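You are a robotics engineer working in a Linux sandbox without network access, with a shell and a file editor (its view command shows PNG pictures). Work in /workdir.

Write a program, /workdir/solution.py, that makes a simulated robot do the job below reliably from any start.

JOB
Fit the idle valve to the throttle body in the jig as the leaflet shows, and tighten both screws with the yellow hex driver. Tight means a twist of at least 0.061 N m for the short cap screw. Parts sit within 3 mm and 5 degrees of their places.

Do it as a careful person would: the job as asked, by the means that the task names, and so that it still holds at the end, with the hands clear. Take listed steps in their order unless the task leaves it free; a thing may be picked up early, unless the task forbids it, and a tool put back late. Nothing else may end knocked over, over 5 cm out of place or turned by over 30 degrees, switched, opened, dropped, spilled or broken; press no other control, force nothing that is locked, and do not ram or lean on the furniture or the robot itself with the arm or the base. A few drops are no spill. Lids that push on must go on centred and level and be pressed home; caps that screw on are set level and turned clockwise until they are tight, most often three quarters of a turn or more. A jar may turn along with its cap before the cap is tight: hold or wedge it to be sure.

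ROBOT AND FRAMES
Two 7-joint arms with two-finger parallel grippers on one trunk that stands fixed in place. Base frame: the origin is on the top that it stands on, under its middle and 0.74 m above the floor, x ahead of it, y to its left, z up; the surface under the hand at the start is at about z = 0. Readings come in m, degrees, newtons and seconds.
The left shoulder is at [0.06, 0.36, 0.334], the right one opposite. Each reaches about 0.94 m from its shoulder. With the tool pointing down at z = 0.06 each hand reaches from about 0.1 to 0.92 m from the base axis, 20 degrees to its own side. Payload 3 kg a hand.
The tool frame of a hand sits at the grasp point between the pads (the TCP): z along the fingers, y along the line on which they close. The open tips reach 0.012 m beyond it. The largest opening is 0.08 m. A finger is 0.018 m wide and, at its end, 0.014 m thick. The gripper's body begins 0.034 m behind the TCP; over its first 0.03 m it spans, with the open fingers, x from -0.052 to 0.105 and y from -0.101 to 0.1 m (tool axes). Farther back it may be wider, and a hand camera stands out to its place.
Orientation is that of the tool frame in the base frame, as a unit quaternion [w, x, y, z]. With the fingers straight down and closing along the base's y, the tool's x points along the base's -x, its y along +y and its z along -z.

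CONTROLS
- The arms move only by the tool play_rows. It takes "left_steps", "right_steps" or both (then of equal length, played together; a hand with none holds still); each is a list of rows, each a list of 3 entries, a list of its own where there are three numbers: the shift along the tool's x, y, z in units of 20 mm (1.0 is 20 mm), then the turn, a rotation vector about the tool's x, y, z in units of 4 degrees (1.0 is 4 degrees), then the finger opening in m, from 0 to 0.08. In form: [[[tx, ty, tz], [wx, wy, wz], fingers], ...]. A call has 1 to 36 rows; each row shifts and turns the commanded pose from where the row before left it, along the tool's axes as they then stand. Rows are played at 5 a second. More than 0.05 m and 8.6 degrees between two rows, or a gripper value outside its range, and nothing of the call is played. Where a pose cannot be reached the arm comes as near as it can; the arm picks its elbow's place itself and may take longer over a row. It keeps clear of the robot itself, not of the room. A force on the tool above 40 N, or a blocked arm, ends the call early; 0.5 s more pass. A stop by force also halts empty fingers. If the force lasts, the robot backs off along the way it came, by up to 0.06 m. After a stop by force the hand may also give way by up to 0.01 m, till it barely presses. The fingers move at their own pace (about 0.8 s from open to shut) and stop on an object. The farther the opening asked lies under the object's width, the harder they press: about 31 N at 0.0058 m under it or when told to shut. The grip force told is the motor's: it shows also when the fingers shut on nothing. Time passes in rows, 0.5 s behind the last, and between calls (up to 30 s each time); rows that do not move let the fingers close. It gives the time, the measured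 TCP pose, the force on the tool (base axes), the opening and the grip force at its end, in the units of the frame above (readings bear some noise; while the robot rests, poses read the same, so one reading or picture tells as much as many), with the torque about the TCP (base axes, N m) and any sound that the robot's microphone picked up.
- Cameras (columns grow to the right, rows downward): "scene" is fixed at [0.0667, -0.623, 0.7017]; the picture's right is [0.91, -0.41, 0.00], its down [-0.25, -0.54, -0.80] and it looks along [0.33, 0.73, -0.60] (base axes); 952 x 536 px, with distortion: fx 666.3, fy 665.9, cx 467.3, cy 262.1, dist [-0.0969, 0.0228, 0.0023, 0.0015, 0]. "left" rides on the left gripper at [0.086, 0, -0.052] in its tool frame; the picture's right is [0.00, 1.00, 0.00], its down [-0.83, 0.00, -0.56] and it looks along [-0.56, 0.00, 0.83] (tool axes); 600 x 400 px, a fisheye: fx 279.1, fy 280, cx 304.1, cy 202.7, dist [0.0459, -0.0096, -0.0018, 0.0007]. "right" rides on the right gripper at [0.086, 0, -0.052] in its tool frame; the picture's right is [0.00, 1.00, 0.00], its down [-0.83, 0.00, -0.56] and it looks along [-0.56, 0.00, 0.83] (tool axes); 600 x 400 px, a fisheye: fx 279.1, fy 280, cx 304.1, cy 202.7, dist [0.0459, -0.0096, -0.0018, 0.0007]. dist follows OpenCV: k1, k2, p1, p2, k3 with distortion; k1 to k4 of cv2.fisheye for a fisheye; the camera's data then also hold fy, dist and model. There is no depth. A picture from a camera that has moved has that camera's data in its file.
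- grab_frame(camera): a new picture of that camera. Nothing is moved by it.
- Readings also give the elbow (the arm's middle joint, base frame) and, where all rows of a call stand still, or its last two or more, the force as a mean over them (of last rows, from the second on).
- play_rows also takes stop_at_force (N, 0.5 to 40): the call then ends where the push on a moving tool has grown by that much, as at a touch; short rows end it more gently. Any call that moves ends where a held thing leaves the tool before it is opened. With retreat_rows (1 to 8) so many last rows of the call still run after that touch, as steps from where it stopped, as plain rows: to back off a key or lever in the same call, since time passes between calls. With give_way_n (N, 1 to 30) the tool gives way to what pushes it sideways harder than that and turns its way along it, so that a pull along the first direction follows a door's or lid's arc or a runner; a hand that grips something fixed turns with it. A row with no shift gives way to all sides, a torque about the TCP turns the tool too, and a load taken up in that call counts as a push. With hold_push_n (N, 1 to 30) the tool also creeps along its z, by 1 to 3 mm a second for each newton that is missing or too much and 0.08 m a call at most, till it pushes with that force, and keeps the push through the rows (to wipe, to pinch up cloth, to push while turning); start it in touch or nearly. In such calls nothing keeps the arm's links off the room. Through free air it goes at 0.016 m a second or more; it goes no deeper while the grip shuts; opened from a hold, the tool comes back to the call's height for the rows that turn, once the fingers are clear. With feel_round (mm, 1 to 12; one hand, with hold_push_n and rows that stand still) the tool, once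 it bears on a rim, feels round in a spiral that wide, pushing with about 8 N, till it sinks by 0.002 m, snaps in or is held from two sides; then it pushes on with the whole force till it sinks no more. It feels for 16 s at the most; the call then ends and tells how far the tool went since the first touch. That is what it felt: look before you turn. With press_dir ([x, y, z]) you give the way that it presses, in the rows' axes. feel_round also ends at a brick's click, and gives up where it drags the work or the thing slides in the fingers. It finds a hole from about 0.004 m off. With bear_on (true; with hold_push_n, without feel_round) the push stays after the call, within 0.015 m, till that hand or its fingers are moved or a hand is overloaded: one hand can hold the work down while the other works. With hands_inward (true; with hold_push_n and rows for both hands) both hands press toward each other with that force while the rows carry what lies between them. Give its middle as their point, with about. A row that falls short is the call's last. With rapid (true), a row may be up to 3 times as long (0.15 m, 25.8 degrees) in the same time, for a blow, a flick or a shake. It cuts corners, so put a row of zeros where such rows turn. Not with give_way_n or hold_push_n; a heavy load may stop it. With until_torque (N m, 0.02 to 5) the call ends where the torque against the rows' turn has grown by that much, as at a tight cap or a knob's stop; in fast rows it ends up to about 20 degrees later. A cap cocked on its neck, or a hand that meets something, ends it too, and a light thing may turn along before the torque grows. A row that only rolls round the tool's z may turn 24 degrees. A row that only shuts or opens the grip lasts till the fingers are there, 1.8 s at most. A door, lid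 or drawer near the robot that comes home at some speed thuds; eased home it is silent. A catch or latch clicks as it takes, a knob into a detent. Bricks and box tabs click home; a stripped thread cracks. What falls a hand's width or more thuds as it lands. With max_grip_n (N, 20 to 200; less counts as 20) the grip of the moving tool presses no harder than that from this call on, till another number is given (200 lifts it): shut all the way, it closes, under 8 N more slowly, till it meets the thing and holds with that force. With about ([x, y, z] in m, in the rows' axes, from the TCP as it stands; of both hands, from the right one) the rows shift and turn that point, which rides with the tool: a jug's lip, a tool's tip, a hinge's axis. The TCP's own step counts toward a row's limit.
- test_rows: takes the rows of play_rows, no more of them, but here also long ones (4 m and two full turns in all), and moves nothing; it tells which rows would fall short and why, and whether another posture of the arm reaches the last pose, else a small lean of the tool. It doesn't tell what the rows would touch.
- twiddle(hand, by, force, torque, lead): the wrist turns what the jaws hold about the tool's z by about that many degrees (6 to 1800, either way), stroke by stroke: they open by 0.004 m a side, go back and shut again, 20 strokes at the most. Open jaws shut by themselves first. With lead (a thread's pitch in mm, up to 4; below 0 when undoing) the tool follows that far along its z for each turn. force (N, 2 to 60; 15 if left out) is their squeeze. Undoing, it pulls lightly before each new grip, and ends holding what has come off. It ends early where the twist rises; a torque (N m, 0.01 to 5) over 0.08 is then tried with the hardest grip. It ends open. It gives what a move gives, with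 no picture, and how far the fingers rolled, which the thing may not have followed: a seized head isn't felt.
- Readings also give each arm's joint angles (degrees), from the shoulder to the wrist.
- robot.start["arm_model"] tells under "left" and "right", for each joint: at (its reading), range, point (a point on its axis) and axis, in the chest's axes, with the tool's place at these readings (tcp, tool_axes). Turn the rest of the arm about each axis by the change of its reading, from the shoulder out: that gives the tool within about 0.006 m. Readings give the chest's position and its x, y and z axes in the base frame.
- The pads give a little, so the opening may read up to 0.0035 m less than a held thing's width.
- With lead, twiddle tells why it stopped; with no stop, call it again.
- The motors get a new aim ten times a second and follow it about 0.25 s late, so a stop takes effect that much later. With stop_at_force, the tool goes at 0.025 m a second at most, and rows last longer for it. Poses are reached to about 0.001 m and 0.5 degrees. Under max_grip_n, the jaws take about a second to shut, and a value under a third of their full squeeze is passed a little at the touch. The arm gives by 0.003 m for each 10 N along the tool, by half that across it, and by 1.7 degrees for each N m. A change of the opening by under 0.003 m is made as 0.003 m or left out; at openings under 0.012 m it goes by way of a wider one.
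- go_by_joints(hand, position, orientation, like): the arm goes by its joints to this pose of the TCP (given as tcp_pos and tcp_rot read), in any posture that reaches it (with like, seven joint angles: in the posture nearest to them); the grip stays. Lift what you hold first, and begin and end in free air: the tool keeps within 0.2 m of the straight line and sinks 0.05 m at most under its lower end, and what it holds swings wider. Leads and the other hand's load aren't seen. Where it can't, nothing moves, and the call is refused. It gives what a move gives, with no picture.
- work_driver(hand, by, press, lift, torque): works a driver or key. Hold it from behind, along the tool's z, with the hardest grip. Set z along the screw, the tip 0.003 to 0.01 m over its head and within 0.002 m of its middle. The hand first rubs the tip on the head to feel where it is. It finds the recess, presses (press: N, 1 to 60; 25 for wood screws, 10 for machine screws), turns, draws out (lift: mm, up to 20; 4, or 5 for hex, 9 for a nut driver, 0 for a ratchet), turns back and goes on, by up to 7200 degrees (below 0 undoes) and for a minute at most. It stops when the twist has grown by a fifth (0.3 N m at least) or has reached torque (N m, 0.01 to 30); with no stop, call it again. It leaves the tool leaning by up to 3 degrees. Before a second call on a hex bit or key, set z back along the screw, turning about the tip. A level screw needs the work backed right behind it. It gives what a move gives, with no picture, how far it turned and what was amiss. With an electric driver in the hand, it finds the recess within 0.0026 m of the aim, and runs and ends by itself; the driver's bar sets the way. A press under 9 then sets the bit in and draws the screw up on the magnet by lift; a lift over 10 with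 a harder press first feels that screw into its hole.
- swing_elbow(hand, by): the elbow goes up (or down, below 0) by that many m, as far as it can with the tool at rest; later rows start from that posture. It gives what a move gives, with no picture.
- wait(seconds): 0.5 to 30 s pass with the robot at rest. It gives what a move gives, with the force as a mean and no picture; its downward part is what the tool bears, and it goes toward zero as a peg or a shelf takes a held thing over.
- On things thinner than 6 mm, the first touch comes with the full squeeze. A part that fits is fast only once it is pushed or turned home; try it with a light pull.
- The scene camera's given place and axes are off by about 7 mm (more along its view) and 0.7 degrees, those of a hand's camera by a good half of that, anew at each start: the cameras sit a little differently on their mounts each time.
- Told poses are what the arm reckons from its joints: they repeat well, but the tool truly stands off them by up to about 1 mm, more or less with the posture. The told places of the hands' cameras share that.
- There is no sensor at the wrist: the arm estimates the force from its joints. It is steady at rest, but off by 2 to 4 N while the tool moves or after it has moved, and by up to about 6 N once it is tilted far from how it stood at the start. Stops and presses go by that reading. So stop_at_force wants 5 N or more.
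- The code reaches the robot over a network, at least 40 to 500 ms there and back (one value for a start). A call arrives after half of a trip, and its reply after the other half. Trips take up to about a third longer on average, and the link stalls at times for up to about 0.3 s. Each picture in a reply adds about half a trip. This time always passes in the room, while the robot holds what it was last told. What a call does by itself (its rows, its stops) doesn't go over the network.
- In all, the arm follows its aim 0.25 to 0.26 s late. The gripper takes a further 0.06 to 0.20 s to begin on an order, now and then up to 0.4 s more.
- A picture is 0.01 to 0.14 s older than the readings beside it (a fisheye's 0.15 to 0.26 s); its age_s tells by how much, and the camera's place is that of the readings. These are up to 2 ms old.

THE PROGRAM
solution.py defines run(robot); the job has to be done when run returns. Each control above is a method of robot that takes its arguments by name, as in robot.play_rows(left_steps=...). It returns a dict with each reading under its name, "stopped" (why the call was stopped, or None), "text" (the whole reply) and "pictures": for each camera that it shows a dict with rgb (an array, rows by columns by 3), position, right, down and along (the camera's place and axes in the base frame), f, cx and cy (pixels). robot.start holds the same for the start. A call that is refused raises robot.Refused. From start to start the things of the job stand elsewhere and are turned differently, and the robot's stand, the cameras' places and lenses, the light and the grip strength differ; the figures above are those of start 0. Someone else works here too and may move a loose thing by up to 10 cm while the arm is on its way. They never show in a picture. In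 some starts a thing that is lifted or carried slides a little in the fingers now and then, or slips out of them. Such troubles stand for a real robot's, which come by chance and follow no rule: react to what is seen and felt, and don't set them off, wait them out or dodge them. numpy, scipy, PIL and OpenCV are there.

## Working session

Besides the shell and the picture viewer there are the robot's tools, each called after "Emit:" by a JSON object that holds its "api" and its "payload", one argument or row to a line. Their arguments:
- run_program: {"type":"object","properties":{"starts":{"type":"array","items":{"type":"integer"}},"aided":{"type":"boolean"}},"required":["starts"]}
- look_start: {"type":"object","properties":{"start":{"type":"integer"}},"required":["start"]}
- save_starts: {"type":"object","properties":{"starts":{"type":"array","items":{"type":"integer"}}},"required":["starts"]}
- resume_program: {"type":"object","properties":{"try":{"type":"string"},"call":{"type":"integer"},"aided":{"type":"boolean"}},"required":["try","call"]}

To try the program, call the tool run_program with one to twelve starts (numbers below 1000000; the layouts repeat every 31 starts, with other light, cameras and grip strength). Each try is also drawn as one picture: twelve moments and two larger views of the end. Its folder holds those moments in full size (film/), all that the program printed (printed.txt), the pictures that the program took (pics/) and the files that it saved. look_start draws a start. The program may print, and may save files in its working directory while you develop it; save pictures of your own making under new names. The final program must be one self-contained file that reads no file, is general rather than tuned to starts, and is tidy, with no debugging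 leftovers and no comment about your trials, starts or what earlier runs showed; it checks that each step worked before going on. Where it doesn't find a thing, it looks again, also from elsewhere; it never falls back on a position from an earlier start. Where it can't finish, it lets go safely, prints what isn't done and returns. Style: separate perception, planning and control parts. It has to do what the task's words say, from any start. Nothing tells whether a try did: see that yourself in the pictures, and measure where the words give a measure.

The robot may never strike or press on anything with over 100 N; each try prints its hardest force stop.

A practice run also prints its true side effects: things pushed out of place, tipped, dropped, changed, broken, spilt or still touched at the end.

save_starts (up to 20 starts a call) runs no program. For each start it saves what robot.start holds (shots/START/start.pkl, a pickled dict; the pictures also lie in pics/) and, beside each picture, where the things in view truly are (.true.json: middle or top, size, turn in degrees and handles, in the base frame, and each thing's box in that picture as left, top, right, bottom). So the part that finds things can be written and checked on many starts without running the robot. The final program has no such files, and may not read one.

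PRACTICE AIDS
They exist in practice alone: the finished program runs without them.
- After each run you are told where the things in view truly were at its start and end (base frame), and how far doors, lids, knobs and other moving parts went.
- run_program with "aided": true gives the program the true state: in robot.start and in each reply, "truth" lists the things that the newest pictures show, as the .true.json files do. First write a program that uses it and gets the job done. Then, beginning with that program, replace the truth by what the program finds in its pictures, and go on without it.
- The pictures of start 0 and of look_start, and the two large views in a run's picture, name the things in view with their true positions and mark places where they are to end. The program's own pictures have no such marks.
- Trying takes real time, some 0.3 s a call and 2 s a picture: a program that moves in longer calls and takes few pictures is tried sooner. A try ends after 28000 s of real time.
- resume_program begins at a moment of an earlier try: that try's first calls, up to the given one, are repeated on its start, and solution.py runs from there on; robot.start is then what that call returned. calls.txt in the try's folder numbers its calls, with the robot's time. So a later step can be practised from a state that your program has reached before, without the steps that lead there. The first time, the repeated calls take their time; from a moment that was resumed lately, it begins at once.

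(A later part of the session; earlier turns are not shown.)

View /workdir/w/a.jpg

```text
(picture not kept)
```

```bash
cd /workdir && sed -n 1,400p src/f_job.py
```

```text
# ======================================================================================
# The job: finding the parts
# ======================================================================================

def around(point, radius):
    """A point and four more round it: what a picture of something there has to show."""
    return point + np.array([0 * X, X, -X, Y, -Y]) * radius


def bearing(point, toward):
    return np.degrees(np.arctan2(*(toward - point)[1::-1]))


class Scout:
    """Takes the hands' cameras to where they see things, and enters in the scene what they show."""

    COUNTS = ((PLATE, 1), (MOTOR, 1), (SLIDE, 1), (SCREW, 2))
    CONVINCING = {"slide": 0.33, "motor": 0.25, "plate": 0.3, "screw": 0.19, "driver": 0.25}
    SEATED = 0.27

    def __init__(self, crew):
        self.crew, self.scene, self.planner = crew, crew.scene, crew.planner
        self.mounts = {side: np.eye(4) for side in SIDES}
        self.gains = {}
        self.surveys = 0
        self.misses = 0         # searches running that have found nothing
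        self.mirages = []       # leads that a close look or a grip did not bear out
        self.backdrop = None    # what the watching camera saw before the held part came into its view

    def snap(self, arm):
        screens = [fingers(round(arm.gap, 3)).at(arm.pose), *self.crew.trunk,
                   *self.planner.bulk(replace(self.crew.other(arm.side).hand, load=None))]
        picture = self.crew.link.picture(arm.side)
        if arm.side not in self.gains:
            self.gains[arm.side] = white_balance(picture["rgb"])
        return View(picture, arm.side, self.mounts[arm.side], self.gains[arm.side], screens)

    def look(self, points, distance, slant, bearings=(), arms=None):
        """A list with one view of the points, or with none if no arm gets a sight of them."""
        target, choices = points.mean(0), []
        screens = [thing for thing in self.scene.solid if thing.name == "jig" or thing.distance(points, 1).min() > MM]
        for arm in arms or self.crew.nearest(target):
            if all(choice.cost > 5 for choice in choices):
                choices += filter(None, [self.planner.viewpoint(
                    arm.hand, points, *eyes_round(target, distance, slant, bearings),
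                    self.crew.obstacles(arm.side, alone=True), screens + self.crew.trunk)])
        for choice in sorted(choices, key=lambda choice: choice.cost):
            with contextlib.suppress(Setback):
                self.crew.go_alone(choice)
                return [self.snap(self.crew.arms[choice.side])]
        return []

    def look_twice(self, points, distance=0.14, slant=35):
        views = self.look(points, distance, slant) or self.look(points, distance, slant)
        if not views:
            raise Setback("no camera gets a sight of it")
        first = bearing(points.mean(0), views[0].eye)
        return views + self.look(points, distance, slant, (first - 95, first + 95))

    def _overview(self):
        """Views of the whole table from above, each time from other places."""
        views, stray = [], 0.04 * min(self.surveys, 1) * heading(130 * self.surveys)
        self.surveys += 1
        for arm, ys in zip(self.crew.arms.values(), ((0.25, 0.12, 0.0), (-0.42, -0.3, -0.18))):
            for y, rolls in zip(ys, ((0, 180), (90, -90), (0, 180))):
                eye = np.array([0.27, y, 0.41]) + stray
                poses = np.array([looking(eye, eye * [1, 1, 0] + 0.03 * X, roll) for roll in rolls])
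                things = self.crew.obstacles(arm.side, alone=True)
                costs = np.where(self.planner.hand_room(poses, arm.gap, things, fine=False) > 5 * MM, 0, np.inf)
                choice = self.planner.choose(arm.hand, poses[:, None], costs, things)
                if choice:
                    self.crew.go_alone(choice)
                    views.append(self.snap(arm))
        return views

    def _round_the_jig(self):
        top = around(apply(self.scene.bench, 0.107 * Z), 0.022)
        return [view for arm, way in zip(self.crew.arms.values(), (1, -1))
                for distance, slant, toward in ((0.14, 25, 180), (0.14, 40, 90), (0.22, 45, -120), (0.14, 30, 0))
                for view in self.look(top, distance, slant, [toward * way], [arm])]

    def _low_sweep(self, everywhere):
        """Closer views of the jig's base, or of the whole table too."""
        spots = [(apply(self.scene.bench, 0.075 * heading(way) + 0.02 * Z), [way]) for way in range(0, 360, 90)]
        if everywhere:
            spots += [(spot, []) for spot in grid((0.17, 0.42), self.scene.bench[1, 3] + np.arange(-0.5, 0.6, 0.2), [0.005])
                      if min(thing.distance(spot[None], 1)[0] for thing in self.scene.solid) > 0]
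        return [view for spot, ways in spots for view in self.look(around(spot, 0.01), 0.2, 20, ways)]

    def _calibrate(self, views, spans):
        for side, change in calibrate(views, self.scene.fixtures, self.scene.others, spans).items():
            self.mounts[side] = self.mounts[side] @ change

    def find_fixtures(self):
        """Find the jig, the holders and the leaflet, and learn how the cameras sit on their mounts."""
        scene = self.scene
        scene.fixtures, scene.others, scene.unknown = [], [], [UNSEEN]
        self.mounts, self.gains = {side: np.eye(4) for side in SIDES}, {}
        views = self._overview()
        (score, bench), (other_score, leaflet) = (match_footprint(views, [JIG, HOLDERS], [0]),
                                                  match_footprint(views, [LEAFLET], range(-44, 45, 2)))
        if score < 0.5 or other_score < 0.3:
            raise Setback("the jig or the leaflet was not seen")
        leaflet = LEAFLET.at(leaflet)
        scene.fixtures, scene.others = [JIG.at(bench), HOLDERS.at(bench)], [leaflet]
        self._calibrate(views, (10, 8, 6, 4, 3))
        scene.others.append(DRIVER.at(scene.bench @ STAND))
        scene.unknown = [UNSEEN_PARTS]
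        views += self._round_the_jig()
        self._calibrate(views, (16, 14, 12, 10, 8, 6, 5, 4, 3))
        for side in SIDES:
            if agreement([view for view in views if view.side == side], scene.fixtures[0], scene.others) < 0.4:
                raise Setback(f"the {side} camera's pictures do not fit the jig")
        adjust(views, [leaflet], scene.fixtures, [Slack([leaflet], (20, 20, 0), (0, 0, 4))], (8, 5, 3, 2))
        scene.others = [leaflet, DRIVER.at(scene.bench @ STAND)]
        self._take_stock(views)
        scene.unknown = []

    def _trust(self, model, spots):
        """From 0 to 1, how little each spot has proved a mirage of this kind of part."""
        mirages = np.array([thing.middle for thing in self.mirages if thing.name == model.name]).reshape(-1, 3)
        return 0.4 ** (np.linalg.norm((np.atleast_2d(spots)[:, None] - mirages)[..., :2], axis=2) < 0.014).sum(1)

    def _leads(self, model, count, views):
        """What looks most like a part of this kind, each with its merit, the likeliest first."""
        scene, leads = self.scene, []
        spots, strengths = suspects(model, views, scene.furniture, scene.solid, scene.bench[:2, 3], TABLE_REACH)
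        trusts = self._trust(model, spots)
        for k in np.argsort(-strengths * trusts)[:4 * count + 3]:
            score, part = examine(model, spots[k], views, scene.furniture, scene.solid)
            leads.append(((score + 0.15 * strengths[k]) * trusts[k], score * trusts[k], part))
        kept = []
        for _, score, part in sorted(leads, key=lambda lead: -lead[0]):
            if all(np.linalg.norm(part.middle - thing.middle) > 8 * MM for thing in scene.loose + [lead for _, lead in kept]):
                kept.append((score, part))
        return kept

    def _take_stock(self, views):
        """Enter as loose what looks most like the parts that are not yet in their seats. Gives all leads."""
        scene, leads = self.scene, []
        scene.loose = []
        for view in views:
            view.mark_steel(scene.fixtures + scene.others)
        for model, count in ((DRIVER, 1), *self.COUNTS):
            count -= sum(thing.name == model.name for thing in scene.others + scene.fitted)
            if count > 0:
                found = self._leads(model, count, views)
                scene.loose += [part for score, part in found[:count] if score > 0.4 * self.CONVINCING[model.name]]
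                leads += [part for _, part in found]
        return leads

    def find(self, model):
        """A part of this kind that lies about, as seen from close by."""
        leads = [thing for thing in self.scene.loose if self._trust(model, thing.middle) > 0.2]
        for search in (False, True):
            if search:
                print(f"Looking for the {model.name} again.")
                leads = self._take_stock(self._overview() + self._low_sweep(everywhere=self.misses > 1))
            for lead in [thing for thing in leads if thing.name == model.name][:3]:
                part = self._inspect(model, lead)
                if part:
                    self.misses = 0
                    return part
                self.mirages.append(lead)
        self.misses += 1
        raise (Setback if self.misses < 7 else Impasse)(f"the {model.name} was not found")

    def _look_closely(self, part, target, slant):
        """Two views of a place at which there may be a part, which the hands keep clear of meanwhile."""
        self.scene.forget(part)
        self.scene.loose.append(part)
        try:
            return self.look_twice(around(target, 3 * MM), 0.2 if part.name == "driver" else 0.14, slant)
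        finally:
            self.scene.forget(part)

    def _inspect(self, model, lead):
        scene = self.scene
        try:
            views = self._look_closely(lead, lead.middle, 35)
        except Setback:
            return None
        screens = [thing for thing in scene.solid if thing.name != model.name or thing in scene.fitted]
        for view in views:
            view.mark_steel(scene.fixtures + scene.others)
        score, part = identify(model, lead.middle, views, scene.furniture, screens)
        if score < self.CONVINCING[model.name]:
            return None
        scene.forget(part)
        scene.loose.insert(0, part)
        if model is SLIDE:
            part.pose = self._hole_up(part, views, screens)
        return part

    def _hole_up(self, slide, views, screens):
        """The slide's pose with its z toward the end that has the hole."""
        toward = bearing(0 * Z, slide.pose[:3, 2])
        for way in (toward, toward + 180, toward + 90):
            if abs(hole_seen(slide, views, screens)) < 0.12:
                slant = 60 if abs(slide.pose[2, 2]) < 0.5 else 15
                views = views + self.look(around(slide.middle, 4 * MM), 0.14, slant, [way])
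        vote = hole_seen(slide, views, screens)
        if not vote:
            raise Setback("neither end of the slide was seen")
        return slide.pose if vote > 0 else slide.pose @ shift(SLIDE.bounds[1][2] * Z) @ turn(X, 180)

    def last_look(self, arm, part):
        """How far a part lies from where it was thought to be, seen by the hand that is about to take it."""
        views, screens = [self.snap(arm)], [thing for thing in self.scene.solid if thing is not part]
        views[0].mark_steel(self.scene.fixtures)
        if views[0].sees(part.shell(3 * MM), screens).mean() < 0.5:
            return 0 * Z
        steps = np.arange(-3, 3.1, 0.5) * MM
        seen = best_match([part], views, screens, grid(steps, steps, [0]))[0]
        adjust(views, [seen], screens, [Slack([seen], 1.5, 1)], (3, 2))
        if likeness(seen, views, screens)[0] < 0.6 * self.CONVINCING[part.name]:
            self.scene.forget(part)
            raise Setback(f"the {part.name} is no longer there")
        return (seen.middle - part.middle) * [1, 1, 0]

    def at_seat(self, model, seat):
        """The part as it is in its seat or stuck just over it, or None."""
        scene, part = self.scene, model.at(seat.pose)
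        if model is SLIDE:
            views = self.look_twice(around(seat.axis(seat.mouth + MM), 4 * MM), slant=15)
            register(views, scene.fixtures, scene.fitted, scene.others)
            return part if slide_in_bore(part, views) else None
        views = self._look_closely(part, seat.axis(seat.mouth + 8 * MM), 45)
        heights = -seat.sink - MM, seat.mouth - seat.pose[2, 3]
        part, score = find_seated(part, heights, views, scene.fixtures, scene.fitted, scene.others)
        return part if score > self.SEATED else None

    def post_watcher(self, arm, target, poses):
        """Bring the other camera to where it sees the target across the line of sight of the arm's own."""
        watcher, there = self.crew.other(arm.side), arm.holding(shift(target) @ frame(arm.held.pose[:3, :3]))
        eyes, costs = eyes_round(target, 0.14, 66)
        sights = unit(eyes - target)
        costs += 4 * (sights @ unit(apply(there, CAMERA[:3, 3]) - target)) ** 2 + 1.5 * (1 - np.abs(sights @ there[:3, 1]))
        choice = self.planner.viewpoint(watcher.hand, around(target, 4 * MM), eyes, costs,
                                        self.crew.obstacles(watcher.side) + self.planner.sweep(arm.hand, poses),
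                                        self.scene.solid + self.planner.sweep(arm.hand, [there]))
        self.backdrop = None
        if choice:
            with contextlib.suppress(Setback):
                self.crew.travel(choice)
                self.crew.link.call("wait", seconds=0.5)
                self.backdrop = self.snap(watcher)

    def gauge(self, arm, doubt=1.2):
        """Measure the held part against the fixtures, and enter how it sits in the hand."""
        scene = self.scene
        views = [self.snap(arm)]
        if self.backdrop:
            views.append(self.snap(self.crew.other(arm.side)))
            views[1].subtract(self.backdrop)
        elif not (views[0].outline(arm.held, [])[0][:, 2] < 0.02).any():
            return
        held, score = find_held(arm.held, arm.pose, views, scene.fixtures, scene.fitted, scene.others, doubt)
        if score > 0.2:
            arm.load = held.at(inverse(arm.pose) @ held.pose)


# ======================================================================================
# The job: fitting the parts
# ======================================================================================

ATTEMPTS = 20
HOVER = 0.012           # how far over its seat's mouth a held part is measured


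def ring(radius, count=6, first=0):
    """Level shifts round a circle."""
    return [radius * MM * heading(first + 360 * k / count) for k in range(count)]


class Fitter:
    """Takes parts from where they lie to their seats."""

    def __init__(self, crew, scout):
        self.crew, self.scout, self.scene, self.planner = crew, scout, crew.scene, crew.planner
        self.picked = None      # the tool's pose at the last pick
        self.stand = None       # the driver's seat
        self.used = []          # the seats in which there may be a part

    def install(self, model, seat):
        """See to it that a seat holds a part of this kind."""
        if not any(self.advance(model, [seat]) for _ in range(ATTEMPTS)):
            raise Impasse(f"the {model.name} could not be put in its seat")

    def advance(self, model, seats):
        """Tell whether each of the seats is seen to hold its part. If not, take a part toward one of the others."""
        try:
            empty, stuck = self._review(model, seats)
            if not empty:
                return True
            part = stuck or self.scout.find(model)
            plan = self.plan(part, NECKS[model.name], empty) or self._plan_to_free(part)
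            arm = self.pick(part, plan)
            if model is DRIVER and plan.seats is empty:
                self._show(arm)
            self.place(arm, *self.choose_seat(arm, plan.seats))
        except Setback as setback:
            print(f"Setback with the {model.name}: {setback}")
            self.recover()
        return False

    def _review(self, model, seats):
        """The seats that do not hold their part, and a part that is stuck at one of them, if there is one."""
        empty, stuck = [], None
        for seat in seats:
            part = any(apart(seat.pose, used.pose) < MM for used in self.used) and self.scout.at_seat(model, seat)
            if part and seat.holds(part):
                self.scene.enter(seat.home(part))
                continue
            empty.append(seat)
            if part:
                print(f"The {model.name} is not home in its seat.")
                self.scene.loose.insert(0, part)
                stuck = part
        return empty, stuck

    def _obstacles(self, arm, part):
        return [thing for thing in self.crew.obstacles(arm.side, alone=True) if thing is not part]

    def plan(self, part, necks, seats):
        line = apply(part.pose, np.outer(np.linspace(0, part.bounds[1][2], 5), Z))
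        floors = set(floor_under(line, self.scene.furniture))
        if part.corners[:, 2].min() > max(floors) + 2 * MM:
            floors.add(part.corners[:, 2].min())
        plans = [self.planner.transfer(arm.hand, part, necks, floors, seats, self._obstacles(arm, part))
                 for arm in self.crew.arms.values()]
        return min(filter(None, plans), key=lambda plan: plan.cost, default=None)

    def _plan_to_free(self, part):
        """A plan that lays a part on the open table, because it cannot be fitted from the way it rests."""
        arms, plan = self.crew.nearest(part.middle), None
        things = self._obstacles(arms[0], part)
        if part.pose[2, 2] < -0.9 and part.name in OVERTURNING:
            lying = spare_seats(part.at(part.pose @ turn(Y, 60)), self.planner.chains[arms[0].side].shoulder,
                                self.scene.bench, things, spins=range(0, 360, 180))
            plan = self.plan(part, OVERTURNING[part.name], lying)
        if not plan:
            picks = self.planner.rough_picks(part, floor_under(part.middle[None], self.scene.furniture)[0], things)
            plans = [self.planner.rescue(arm.hand, part, picks, self.scene.bench, self._obstacles(arm, part)) for arm in arms]
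            plan = min(filter(None, plans), key=lambda plan: plan.cost, default=None)
        if not plan:
            self.scene.forget(part)
            raise Setback("no hand gets at it")
        print(f"Moving the {part.name} to the open table first.")
        return plan

    def pick(self, part, plan):
        arm, (above, end) = self.crew.arms[plan.pick.side], plan.pick.poses
        arm.grip(plan.opening)
        self.crew.go_alone(plan.pick)
        try:
            arm.feel(backed(end, plan.way, KNEE), force=10, pace=5 * MM)
            end = shift(0.7 * self.scout.last_look(arm, part)) @ end
            self._grasp(arm, part, plan, end)
        except Setback:
            self.planner.chains[arm.side].distrust(plan.pick.posture)
            arm.load = None
            arm.grip(plan.opening)
            raise
        finally:
            knee = backed(end, plan.way, KNEE)
            if arm.aim[2, 3] < knee[2, 3] - 3 * MM:
                arm.move(knee, pace=8 * MM)
            arm.rise_to(above[2, 3])
        if arm.gap < plan.widths[0] - MM:
            raise Setback("it has shifted in the fingers")
        return arm

    def _grasp(self, arm, part, plan, end):
        arm.move(backed(end, plan.way, KNEE - 5 * MM))
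        if arm.feel(backed(end, plan.way, 0.012), force=8, pace=4 * MM) > 5 * MM or arm.feel(end, force=8, pace=2 * MM) > 1.8 * MM:
            raise Setback("the fingers met something on their way down")
        self._centre(arm, plan.aside)
        arm.grip(0)
        if arm.gap < 2 * MM:
            self.scout.mirages.append(part)
        if not plan.widths[0] < arm.gap < plan.widths[1]:
            raise Setback(f"the fingers closed to {arm.gap / MM:.1f} mm")
        self.picked, arm.load = end, part.at(plan.grip)
        self.scene.forget(part)
        arm.move(backed(end, plan.way, 0.015), pace=5 * MM)

    @staticmethod
    def _centre(arm, aside):
        """Push a part to the middle between the fingers, bit by bit. A closing finger would send it rolling."""
        end, step = arm.aim, SHOVE - 1.5 * MM
        for _ in range(int(abs(aside) / step)):
            arm.feel(shoved(end, aside), force=8)
            arm.move(end, pace=2 * MM)
            arm.grip(max(arm.opening - 2 * step, 0.013))

    def choose_seat(self, arm, seats):
        placing = self.planner.placing(arm.hand, arm.load.pose, arm.gap + MM, seats, self._obstacles(arm, None))
        if not placing:
            raise Setback("the hand does not get to the seat")
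```

```bash
cd /workdir && cat src/e_control.py
```

```text
# ======================================================================================
# Control
# ======================================================================================

class Setback(Exception):
    """A step did not go as planned. It may be tried again."""


class Refusal(Setback):
    """A move could not be made, and the arm is where it was."""


class Bump(Setback):
    """A move was stopped on its way."""


class Impasse(Exception):
    """A step cannot be done, and trying it again will not help."""


class Link:
    """The line to the robot. It keeps the newest readings."""

    def __init__(self, robot):
        self.robot, self.readings = robot, robot.start

    def call(self, control, **arguments):
        try:
            self.readings = getattr(self.robot, control)(**arguments)
        except self.robot.Refused as refusal:
            raise Refusal(f"{control} was refused: {refusal}") from refusal
        return self.readings["stopped"] or ""

    def picture(self, camera):
        return self.robot.grab_frame(camera=camera)["pictures"][camera]


class Arm:
    """Moves one arm. Small steps vanish in the readings' noise, so it keeps the commanded pose itself."""

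    ROWS_PER_CALL = 36

    def __init__(self, link, side):
        self.link, self.side = link, side
        self.aim = self.pose
        self.opening = min(self.gap, WIDE_OPEN)
        self.load = None

    def _reading(self, name):
        return np.array(self.link.readings[f"{self.side}_{name}"])

    @property
    def pose(self):
        return frame(Rotation.from_quat(np.roll(self._reading("tcp_rot"), -1)).as_matrix(), self._reading("tcp_pos"))

    @property
    def gap(self):
        return float(self._reading("finger_gap"))

    @property
    def twisting(self):
        """The torque that resists a clockwise turn about the tool's z."""
        return -self._reading("wrist_torque") @ self.pose[:3, 2]

    @property
    def hand(self):
        return Hand(self.side, np.radians(self._reading("joint angles")), self.gap, self.load)

    @property
    def held(self):
        return self.load.at(self.pose @ self.load.pose)

    def holding(self, pose):
        """The tool's pose at which the held part is at pose."""
        return pose @ inverse(self.load.pose)

    def _judge(self, stopped):
        """Raise for the stops that were not asked for."""
        if "left the tool" in stopped:
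            self.aim, self.load = self.pose, None
            raise Setback("it slipped out of the fingers")
        if stopped and "asked" not in stopped:
            self.aim = self.pose
            raise Bump(stopped)

    def _go(self, pose, posture):
        stopped = self.link.call("go_by_joints", hand=self.side, position=pose[:3, 3].tolist(),
                                 orientation=np.roll(Rotation.from_matrix(pose[:3, :3]).as_quat(), 1).tolist(),
                                 like=np.degrees(posture).tolist())
        self.aim = pose
        self._judge(stopped)

    def hop(self, pose, posture):
        """Go to a pose by a straight joint move. If something is in the way, go back."""
        start = self.pose, self.hand.posture
        try:
            self._go(pose, posture)
        except Bump as bump:
            self._go(*start)
            raise Refusal(str(bump)) from bump

    def _row(self, goal):
        """The row that takes the aim to goal, rounded as the robot rounds it."""
        change = difference(self.aim, goal)
        move, spin = np.round(change[:3], 4), np.round(np.degrees(change[3:]), 2)
        self.aim = self.aim @ twist(np.r_[move, np.radians(spin)])
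        return [(move / 0.02).tolist(), (spin / 4).tolist(), self.opening]

    def _rows(self, goal, pace):
        start = self.aim
        change = difference(start, goal)
        count = int(max(np.linalg.norm(change[:3]) / pace, np.degrees(np.linalg.norm(change[3:])) / 6)) + 1
        return [self._row(start @ twist(change * k / count)) for k in range(1, count + 1)]

    def _pause(self, rows):
        return [[[0, 0, 0], [0, 0, 0], self.opening]] * rows

    def _play(self, rows, **options):
        for first in range(0, len(rows), self.ROWS_PER_CALL):
            steps = {f"{self.side}_steps": rows[first:first + self.ROWS_PER_CALL]}
            stopped = self.link.call("play_rows", **steps, **options)
            self._judge(stopped)
            if stopped:
                return True
        return False

    def _check_arrival(self):
        if apart(self.pose, self.aim) > 6 * MM:
            self.aim = self.pose
            raise Setback(f"the {self.side} hand fell short of its aim")

    def move(self, *poses, pace=0.015):
        """Go through the poses in straight lines, by so many metres a row, and come to rest."""
        self._play([row for pose in poses for row in self._rows(pose, pace) + self._pause(1)])
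        self._check_arrival()

    def feel(self, goal, force=6, pace=MM):
        """Go slowly toward goal till something is met. Gives the distance that was left."""
        start = self.aim
        way = unit(goal[:3, 3] - start[:3, 3] - 1e-9 * Z)
        if self._play(self._rows(goal, pace) + self._pause(1), stop_at_force=force):
            self.aim = shift(way * (way @ (self.pose[:3, 3] - start[:3, 3]))) @ start
        return way @ (goal[:3, 3] - self.pose[:3, 3])

    def grip(self, opening):
        self.opening = float(opening)
        self._play(self._pause(1))

    def rise_to(self, height):
        if height > self.aim[2, 3]:
            self.move(raised(self.aim, height - self.aim[2, 3]))

    def roll(self, degrees, **options):
        """Turn the tool clockwise about its z, through the held part's lower end. Tells whether a torque ended it."""
        count, point = int(abs(degrees) / 20) + 1, self.load.pose[:3, 3].round(4)
        step = round(degrees / count, 2)
        self.aim = self.aim @ shift(point) @ turn(Z, step * count) @ shift(-point)
        stopped = self._play([[[0, 0, 0], [0, 0, step / 4], self.opening]] * count, about=point.tolist(), **options)
        if options:
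            self.aim = self.pose if stopped else raised(self.aim, self.pose[2, 3] - self.aim[2, 3])
        return stopped


class Scene:
    """What is known to be where."""

    def __init__(self):
        self.fixtures = []      # the jig and the holders
        self.others = []        # the leaflet and the driver in its stand
        self.loose = []         # parts as they were last seen lying about, the surest first
        self.fitted = []
        self.unknown = [UNSEEN]

    @property
    def bench(self):
        return self.fixtures[0].pose

    @property
    def furniture(self):
        """What a part may come to rest on."""
        return self.fixtures + self.others[:1]

    @property
    def solid(self):
        return self.fixtures + self.others + self.fitted + self.loose

    def enter(self, part):
        """Enter a part that is in its seat."""
        self.forget(part)
        (self.others if part.name == "driver" else self.fitted).append(part)

    def seated(self, name, point):
        """The part of this name whose seat is nearest to a point."""
        return min((thing for thing in self.others + self.fitted if thing.name == name),
                   key=lambda thing: np.linalg.norm(thing.middle - point))

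    def forget(self, part):
        """Strike out what was thought to be at a part's place."""
        for things in (self.others, self.loose, self.fitted):
            things[:] = [thing for thing in things
                         if thing.name != part.name or np.linalg.norm(thing.middle - part.middle) > 0.012]


class Crew:
    """Both arms, led round all that is known. One works while the other is parked or looks on."""

    def __init__(self, link, scene):
        self.link, self.scene, self.planner = link, scene, Planner(link.readings)
        self.arms = {side: Arm(link, side) for side in SIDES}
        self.trunk = [MAST] + [chain.pedestal for chain in self.planner.chains.values()]
        self.rests = {side: Choice(side, 0, list(chain.tools(chain.REST)), chain.REST, 0)
                      for side, chain in self.planner.chains.items()}

    def other(self, side):
        return self.arms[SIDES[side == "left"]]

    def parked(self, side):
        return apart(self.arms[side].pose, self.rests[side].poses[0]) < 0.01

    def obstacles(self, side, alone=False):
        """All that an arm has to keep clear of, now or once the other one is parked."""
        other = self.other(side).hand
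        if alone:
            other = replace(other, posture=self.rests[other.side].posture)
        room = [TABLE] + [GANTRY.at(jig.pose) for jig in self.scene.fixtures[:1]]
        return room + self.trunk + self.scene.solid + self.scene.unknown + self.planner.bulk(other)

    def nearest(self, point):
        """The arms, the one that is better placed for that point first."""
        return sorted(self.arms.values(), key=lambda arm: 0.12 * self.parked(arm.side)
                      + np.linalg.norm(point - self.planner.chains[arm.side].shoulder))

    def travel(self, choice):
        """Take an arm to the first of the chosen poses. If the robot refuses a way, another is tried."""
        arm, chain = self.arms[choice.side], self.planner.chains[choice.side]
        for attempt in range(4):
            route = self.planner.route(arm.hand, choice.posture, self.obstacles(arm.side), detour=attempt > 0)
            if route is None:
                break
            with contextlib.suppress(Refusal):
                for posture in self.planner.hops(arm.side, arm.hand.posture, route)[:-1]:
                    arm.hop(chain.tools(posture)[0], posture)
                arm.hop(choice.poses[0], choice.posture)
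                return
        chain.distrust(choice.posture)
        raise Setback(f"there is no free way for the {arm.side} arm")

    def park(self, side):
        if not self.parked(side):
            self.travel(self.rests[side])

    def park_both(self):
        for side in ("right", "left", "right"):
            with contextlib.suppress(Setback):
                self.park(side)

    def go_alone(self, choice):
        """Park the other arm, with this one out of its way if need be, and take this one to the chosen pose."""
        try:
            self.park(self.other(choice.side).side)
        except Setback:
            self.park(choice.side)
            self.park(self.other(choice.side).side)
        self.travel(choice)
```

```bash
cd /workdir && sed -n 400,721p src/f_job.py
```

```text
            raise Setback("the hand does not get to the seat")
        return placing

    def _show(self, arm):
        """Measure the held driver beside the jig. At its stand the other camera may get no sight of it."""
        spots = [self.scene.bench @ shift(0.07 * heading(way) + 0.11 * Z) for way in (90, 180, 270)]
        seat, way = self.choose_seat(arm, [Seat(spot, spot[2, 3]) for spot in spots])
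        self.crew.go_alone(way)
        self.scout.post_watcher(arm, seat.pose[:3, 3], way.poses)
        arm.feel(way.poses[1], force=8, pace=4 * MM)
        self.scout.gauge(arm, 1.0)
        arm.rise_to(way.poses[0][2, 3])

    def place(self, arm, seat, way):
        self.crew.go_alone(way)
        try:
            if seat.guided:
                self.used.append(seat)
                self.scout.post_watcher(arm, seat.axis(seat.mouth + HOVER), way.poses)
                self._insert(arm, seat)
            elif arm.feel(raised(way.poses[1], 0.015), pace=5 * MM) < 2 * MM:
                arm.feel(way.poses[1])
            if not seat.guided:
                self.scene.loose.insert(0, arm.load.at(way.poses[1] @ arm.load.pose))
            on_edge = arm.load.name == "plate" and arm.gap < 8 * MM
            arm.load = None
            arm.grip(min(max(arm.gap + MM + RELEASE, 0.014), WIDE_OPEN))
            if on_edge:
                arm.feel(arm.aim @ shift(0.014 * Y), pace=2 * MM)      # to tip it over
            arm.move(raised(arm.aim, 0.015), pace=4 * MM)
        finally:
            arm.rise_to(way.poses[0][2, 3])

    def _insert(self, arm, seat):
        """Line the held part up by sight and lower it by touch; where it catches, lift it and try just beside."""
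        def holding_at(point):
            return arm.holding(frame(seat.pose[:3, :3], point))

        hover = seat.mouth + HOVER
        for doubt, nudges in ((1.2, ring(0, 2)), (1.0, ring(0, 1) + ring(1.1)), (1.0, ring(0, 1) + ring(2.2, 10))):
            arm.feel(holding_at(seat.axis(hover)), force=8, pace=4 * MM)
            self.scout.gauge(arm, doubt)
            release = seat.release(arm.load.pose)[2, 3]
            if self.planner.hand_room([holding_at(seat.axis(release + MM))], arm.gap, self.scene.solid)[0] < 0:
                raise Setback("it has shifted too far in the fingers")
            arm.move(holding_at(seat.axis(arm.held.pose[2, 3])), pace=2 * MM)
            caught, pressing = seat.mouth + MM, 2 * MM if release < seat.pose[2, 3] + 0.1 * MM else 0
            for nudge in nudges:
                arm.feel(holding_at(seat.axis(caught) + 2 * MM * Z + nudge), force=8, pace=3 * MM)
                arm.feel(raised(arm.aim, release - pressing - arm.held.pose[2, 3]))
                caught = arm.held.pose[2, 3]
                if caught < release + 1.8 * MM:
                    return
                arm.move(raised(arm.aim, 2 * MM))
            arm.rise_to(arm.aim[2, 3] + hover - arm.held.pose[2, 3])
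        raise Setback("it did not go in")

    def _way_back(self, arm, anywhere):
        """Where a held thing can be put down: the driver in its stand, a part on the table as it was taken."""
        taken = arm.load.at(self.picked @ arm.load.pose)
        if anywhere or taken.name != "driver":
            return spare_seats(taken, self.planner.chains[arm.side].shoulder, self.scene.bench,
                               self._obstacles(arm, None), self.picked)
        if taken.pose[2, 2] < 0.9:
            return [self.stand]
        pose = aligned(Z, self.stand.pose[:3, 3], taken.pose[:3, 0])
        return [replace(self.stand, pose=pose, spins=range(1)), replace(self.stand, pose=pose, spins=range(-20, 21, 10), cost=9),
                replace(self.stand, cost=20)]

    def recover(self):
        """Put down what is held, and take both hands out of the way."""
        for arm, attempt in itertools.product(self.crew.arms.values(), range(5)):
            if arm.load:
                try:
                    self.crew.park(self.crew.other(arm.side).side)
                    self.place(arm, *self.choose_seat(arm, self._way_back(arm, anywhere=attempt > 2)))
                except Setback as setback:
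                    print(f"Setback in putting it down: {setback}")
        self.crew.park_both()
        if any(arm.load for arm in self.crew.arms.values()):
            raise Impasse("what is held could not be put down")


# ======================================================================================
# The job: tightening the screws
# ======================================================================================

class Tightener:
    """Turns a screw with the held driver, stroke by stroke, until it is tight.

    The tool points straight down. Its yaw counts clockwise from where the wrist is wound right back.
    """

    STROKE = 240            # degrees: four flats of the hexagon, so that the key fits again after it
    PLAY = 4                # degrees between the key and the recess
    RECESS = 3 * MM
    LAST_YAW = 312          # the wrist's end stop is a little farther on
    STOP_TORQUE, PROOF_TORQUE = 0.3, 0.25

    def __init__(self, fitter, arm, screw):
        self.fitter, self.scout, self.arm, self.screw = fitter, fitter.scout, arm, screw
        self.head = self.seat_on(screw).pose[:3, 3]     # the middle of its top
        self.bias = 0 * X       # by how much the arm's reckoning is off at this place
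        self.wound = None       # the tool's axes at no yaw
        self.nudge, self.yaw = 0 * X, 0     # with which the key last went in

    @staticmethod
    def seat_on(screw):
        top = apply(screw.pose, SCREW.bounds[1][2] * Z)
        return Seat(shift(top), top[2])

    @property
    def depth(self):
        """How far the key's tip is below the top of the head."""
        return self.head[2] - self.arm.held.pose[2, 3]

    @property
    def turned(self):
        """The yaw of the tool's aim."""
        across, along = self.arm.aim[:3, 0] @ self.wound[:, 1::-1]
        return (np.degrees(np.arctan2(across, along)) + 10) % 360 - 10

    def _over_head(self, height, yaw, nudge=0 * X):
        place = self.head + height * Z + nudge - self.bias
        return frame(self.wound, place) @ turn(Z, yaw) @ shift(-self.arm.load.pose[:3, 3])

    def _lifted(self, height):
        """The aim, raised so that the key's tip is at least that far over the head."""
        tip = (self.arm.aim @ self.arm.load.pose)[2, 3]
        return raised(self.arm.aim, max(0, self.head[2] + height - tip))

    def _offset_load(self, vector):
        self.arm.load = self.arm.load.at(inverse(self.arm.pose) @ shift(vector) @ self.arm.held.pose)

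    def _gauge(self, doubt=1.2):
        self._offset_load(self.bias)
        self.scout.gauge(self.arm, doubt)
        self._offset_load(-self.bias)
        if angle(self.arm.load.pose[:3, 2], -Z) > 3.5 or self.arm.load.pose[2, 3] > (WORKING_GRIP.span[1] + 4) * MM:
            raise Setback("the driver has shifted in the fingers")

    def _line_up(self):
        """Wind the wrist back, and measure the key's tip at two opposite yaws."""
        arm, chain = self.arm, self.fitter.planner.chains[self.arm.side]
        clockwise = np.sign(chain.axes[6] @ chain.tool[:3, 2])
        slack = np.degrees(np.abs(arm.hand.posture[6] - (chain.low if clockwise > 0 else chain.high)[6]))
        self.wound = (aligned(-Z, 0 * Z, arm.aim[:3, 0]) @ turn(Z, -slack))[:3, :3]
        arm.roll(180 - slack)
        turns = [self._over_head(height, yaw) for height in (0.045, -0.01) for yaw in range(0, 360, 45)]
        self.scout.post_watcher(arm, self.head + HOVER * Z, turns)
        arm.feel(self._over_head(HOVER, 180), force=8, pace=4 * MM)
        self._gauge()
        tip = arm.load.pose[:3, 3]
        arm.roll(-180)
        self._gauge()
        self.bias = arm.pose[:3, :3] @ (arm.load.pose[:3, 3] - tip) / 2 * [1, 1, 0]
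        self._offset_load(-self.bias)

    def _feel_head(self):
        """Find the head's height by a touch on its rim."""
        outward = 2.6 * MM * unit((self.head - self.fitter.scene.bench[:3, 3]) * [1, 1, 0])
        self.arm.move(self._lifted(4 * MM), self._over_head(4 * MM, self.yaw, outward), pace=3 * MM)
        if self.arm.feel(raised(self.arm.aim, -11 * MM), force=5) < MM:
            raise Setback("the key did not meet the head")
        self.head[2] -= self.depth

    def _enter(self):
        """Dab the key on the head, a little turned or shifted each time, until it sinks into the recess."""
        for count, nudge in enumerate([self.nudge] + ring(0, 1) + ring(0.9) + ring(0, 1) + ring(1.8, 10)):
            if count in (1, 8):
                self.arm.move(self._lifted(HOVER), pace=4 * MM)
                self._gauge(doubt=1.0)
                self._feel_head()
            for turned in (0, 0, 10, -10, 20, -20, 30)[count > 0:]:
                yaw = (self.yaw + turned + 5 * (count % 2)) % 60
                above = self._over_head(3 * MM, yaw, nudge)
                self.arm.move(self._lifted(3 * MM), above, raised(above, -5.3 * MM), pace=2 * MM)
                if self.depth > 1.2 * MM:
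                    self.nudge, self.yaw = 0.7 * nudge, yaw
                    return
        raise Setback("the key found no recess")

    def _proves_tight(self):
        """Turn on a little and ease off, over and over. The torque reading drifts, so it has to follow that twice running."""
        proofs = 0
        for _ in range(min(8, int((self.LAST_YAW - self.turned) / 5))):
            self.arm.roll(9)
            loaded = self.arm.twisting
            self.arm.roll(-4)
            proofs = proofs + 1 if loaded - self.arm.twisting >= self.PROOF_TORQUE else 0
            if proofs == 2:
                return True
        return False

    def _stroke(self):
        """Turn the screw by one stroke, and wind back. Tells whether it has come tight instead."""
        arm = self.arm
        stopped = arm.roll(self.STROKE + self.PLAY, hold_push_n=5, until_torque=self.STOP_TORQUE)
        if self.depth > self.RECESS + 2.5 * MM and arm.held.pose[2, 3] < PLATE_TOP + 1.5 * MM:
            raise Setback("the key went down beside the head")
        self.head[2] -= self.depth - self.RECESS * (self.depth > 0.6 * self.RECESS)
        if stopped and self._proves_tight():
            return True
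        self.yaw = (self.turned - self.PLAY) % 60
        arm.move(self._lifted(4 * MM) @ turn(Z, -3), pace=3 * MM)
        arm.roll(self.yaw - self.turned)
        return False

    def tighten(self):
        _, way = self.fitter.choose_seat(self.arm, [self.seat_on(self.screw)])
        self.fitter.crew.go_alone(way)
        try:
            self._line_up()
            self._feel_head()
            for _ in range(24):
                self._enter()
                if self._stroke():
                    break
            else:
                raise Setback("the screw turns without coming tight")
            if self.head[2] > PLATE_TOP + 7 * MM:
                raise Setback("the screw has stuck with its head above the plate")
        finally:
            self.screw.pose = raised(self.screw.pose, self.head[2] - self.seat_on(self.screw).mouth)
            self.arm.rise_to(way.poses[0][2, 3])


# ======================================================================================
# The job: its steps
# ======================================================================================

class Job:
    STEPS = ["finding the jig", "fitting the slide", "fitting the motor", "fitting the plate", "putting in the screws",
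             "tightening the screws", "putting the driver back"]

    def __init__(self, robot):
        self.scene = Scene()
        self.crew = Crew(Link(robot), self.scene)
        self.scout = Scout(self.crew)
        self.fitter = Fitter(self.crew, self.scout)
        self.posts = [-POST_Y, POST_Y]      # whose screws are not yet tight

    def _over_bore(self, height, aside=0):
        return self.scene.bench @ shift(np.array([0, aside, height]) * MM)

    def find_jig(self):
        for _ in range(4):
            try:
                self.crew.park_both()
                self.scout.find_fixtures()
                self.fitter.stand = Seat(self.scene.bench @ STAND, STAND_TOP, spins=range(0, 360, 60))
                self.fitter.used.append(self.fitter.stand)
                return
            except Setback as setback:
                print(f"Setback with the jig: {setback}")
        raise Impasse("the jig was not found")

    def fit_slide(self):
        self.fitter.install(SLIDE, Seat(self._over_bore(70), BOSS_TOP * MM, brim=BOSS_TOP * MM))

    def fit_motor(self):
        self.fitter.install(MOTOR, Seat(self._over_bore(BOSS_TOP - 14.2), BOSS_TOP * MM))

    def fit_plate(self):
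        pose = self._over_bore(POST_TOP) @ turn(Z, 90)
        self.fitter.install(PLATE, Seat(pose, (BOSS_TOP + 45.6) * MM, spins=range(0, 360, 180)))

    def put_in_screws(self):
        """The plate and the screws lie loose as yet, so all of them are looked at again after each try."""
        for _ in range(2 * ATTEMPTS):
            plate = self.scene.seated("plate", self.scene.bench[:3, 3])
            seats = [Seat(self._over_bore(97.5, post), PLATE_TOP, PLATE_TOP, entry=plate, sink=5 * MM) for post in self.posts]
            if self.fitter.advance(SCREW, seats):
                return
            self.fit_plate()
        raise Impasse("the screws could not be put in")

    def _next_screw(self):
        return self.scene.seated("screw", self._over_bore(POST_TOP, self.posts[0])[:3, 3])

    def _take_driver(self):
        self.fitter.install(DRIVER, self.fitter.stand)
        driver = self.scene.seated("driver", self.fitter.stand.pose[:3, 3])
        plan = self.fitter.plan(driver, [WORKING_GRIP], [Tightener.seat_on(self._next_screw())])
        if not plan:
            raise Setback("no hand gets at the driver")
        return self.fitter.pick(driver, plan)

    def tighten_screws(self):
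        for _ in range(ATTEMPTS):
            try:
                arm = self._take_driver()
                while self.posts:
                    Tightener(self.fitter, arm, self._next_screw()).tighten()
                    self.posts.pop(0)
                return
            except Setback as setback:
                print(f"Setback with the driver: {setback}")
                self.put_driver_back()
                self.fit_plate()
                self.put_in_screws()
        raise Impasse("a screw could not be tightened")

    def put_driver_back(self):
        self.fitter.recover()
        self.fitter.install(DRIVER, self.fitter.stand)

    def run(self):
        actions = [self.find_jig, self.fit_slide, self.fit_motor, self.fit_plate, self.put_in_screws,
                   self.tighten_screws, self.put_driver_back]
        for count, action in enumerate(actions):
            try:
                action()
            except Impasse as impasse:
                print(f"Giving up: {impasse}. Not done: {', '.join(self.STEPS[count:])}.")
                break
            print(f"Done: {self.STEPS[count]}.")
        self.crew.park_both()


def run(robot):
    Job(robot).run()
```

```bash
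cd /workdir && sed -n 228,296p src/d_planning.py
```

```text
    length = np.ptp(neck.span)
    contact = ramp(depths, 0, 2.2).mean(1) * length / min(length, 11)
    pads = PAD - origins[:, None]
    bare = (pads @ axis).min(1) / MM
    lack = (4 * (1 - contact.clip(0, 1)) + 0.3 * (1 - ramp(depths, 0, 9).mean(1)) + 0.8 * ramp(bare, *neck.bare[::-1])
            + 10 * np.abs(line[..., 0].mean(1)))
    lack[(contact < 0.4) | (bare < neck.bare[0]) | ((pads @ up).min(1) + pose[2, 3] < floor + 0.6 * MM)
         | (origins[:, 2] + neck.top * MM * axis[2] < -30.6 * MM)] = np.inf
    return frame(axes, origins[lack.argmin()]), lack.min()


def pinches(part, floor, settings):
    """Tool poses that take a part between the pads at any angle, with their ways back, openings and what each lacks.

    A setting is spin, lean and roll of the hand and the slant of its way (degrees), its shift across
    and along the pads, and its rise above the deepest grip (mm).
    """
    poses = np.tile(np.eye(4), (len(settings), 1, 1))
    poses[:, :3, :3] = Rotation.from_euler("ZYX", settings[:, :3] + [0, 180, 0], degrees=True).as_matrix()
    ways = Rotation.from_euler("ZY", settings[:, [0, 3]], degrees=True).apply(Z)
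    axes, core = poses[:, :3, :3], apply(part.pose, 0.62 * part.bounds[1][2] * Z)
    inner = np.column_stack([settings[:, 4:6] * MM, np.zeros(len(settings))])
    extents = (part.shell(np.ptp(part.bounds, axis=0).max() / 8) - core) @ axes[:, :, 1].T
    openings = (2 * np.abs(extents + inner[:, 1]).max(0) + 4 * MM).clip(0.013)
    sag = 9 * MM * np.abs(axes[:, 2, 0]) + (openings / 2 + 14 * MM) * np.abs(axes[:, 2, 1]) - 12 * MM * axes[:, 2, 2]
    inner[:, 2] = (core[2] - floor - 0.6 * MM - sag - (inner * axes[:, 2]).sum(1)) / axes[:, 2, 2]
    inner[:, 2] = inner[:, 2].clip(0) + np.abs(settings[:, 6]) * MM
    poses[:, :3, 3] = core - (axes @ inner[:, :, None])[:, :, 0]
    bite = np.minimum(inner - PAD.min(0), PAD.max(0) - inner)[:, ::2].min(1) / MM
    askew = np.abs(axes[:, :, 1] @ part.pose[:3, 2])
    lack = (3 * np.exp(0.8 - bite.clip(-3)) + (settings[:, 1] / 60) ** 2 + (settings[:, 3] / 90) ** 2 + np.abs(settings[:, 5]) / 30
            + np.sin(2 * np.arccos(askew.clip(0, 1))) + np.ptp(extents, axis=0) / 0.025)
    return poses, ways, openings, lack + 1000 * (openings - WIDE_OPEN).clip(0) + (np.abs(settings[:, 3]) - 75).clip(0)


def spare_seats(part, shoulder, bench, things, tool=None, spins=range(1)):
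    """Places on the open table at which an arm can lay a part down the way up that it is, the best first.

    Where the tool that holds it reaches lower than the part, the part drops the rest of the way.
    """
    spots = grid(np.arange(0.2, 0.62, 0.015), bench[1, 3] + np.arange(-0.46, 0.47, 0.015), [0])
    stretch = np.linalg.norm((spots - shoulder)[:, :2], axis=1)
    merits = -0.6 * np.linalg.norm(spots - part.middle, axis=1) - 2 * ramp(np.abs(stretch - 0.48), 0.15, 0.3)
    for height, wanted in ((0.008, 0.02), (0.008, 0.05), (0.08, 0.135)):      # for the part, the fingers and the palm
        room = np.min([thing.distance(spots + height * Z, wanted) for thing in things if thing is not TABLE], 0)
        merits += 1.5 * np.minimum(room / wanted, 1)
    bodies = [part] if tool is None else [part, PALM.at(tool), fingers(0.05).at(tool)]
    centred = shift(-np.r_[part.middle[:2], min(body.corners[:, 2].min() for body in bodies) - 0.7 * MM]) @ part.pose
    seats = []
    for rank in range(4):
        spot = spots[merits.argmax()]
        merits[np.linalg.norm(spots - spot, axis=1) < 0.1] = -np.inf
        seats += [Seat(shift(spot) @ turn(Z, yaw) @ centred, 0.03, 0.0, spins, guided=False, cost=1.5 * rank)
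                  for yaw in range(0, 360, 30)]
    return seats


class Planner:
    def __init__(self, start):
        chest = frame(np.array(start["chest axes"]).T, start["chest position"])
        self.chains = {side: Chain(start["arm_model"][side], chest) for side in SIDES}
        self.random = np.random.default_rng(0)

    def bulk(self, hand):
        """An arm as things in the room."""
        chain = self.chains[hand.side]
        tool = chain.tools(hand.posture)[0]
        things = [chain.body(hand.posture), PALM.at(tool), fingers(round(hand.opening, 3)).at(tool)]
        return things + ([hand.load.at(tool @ hand.load.pose)] if hand.load else [])
```

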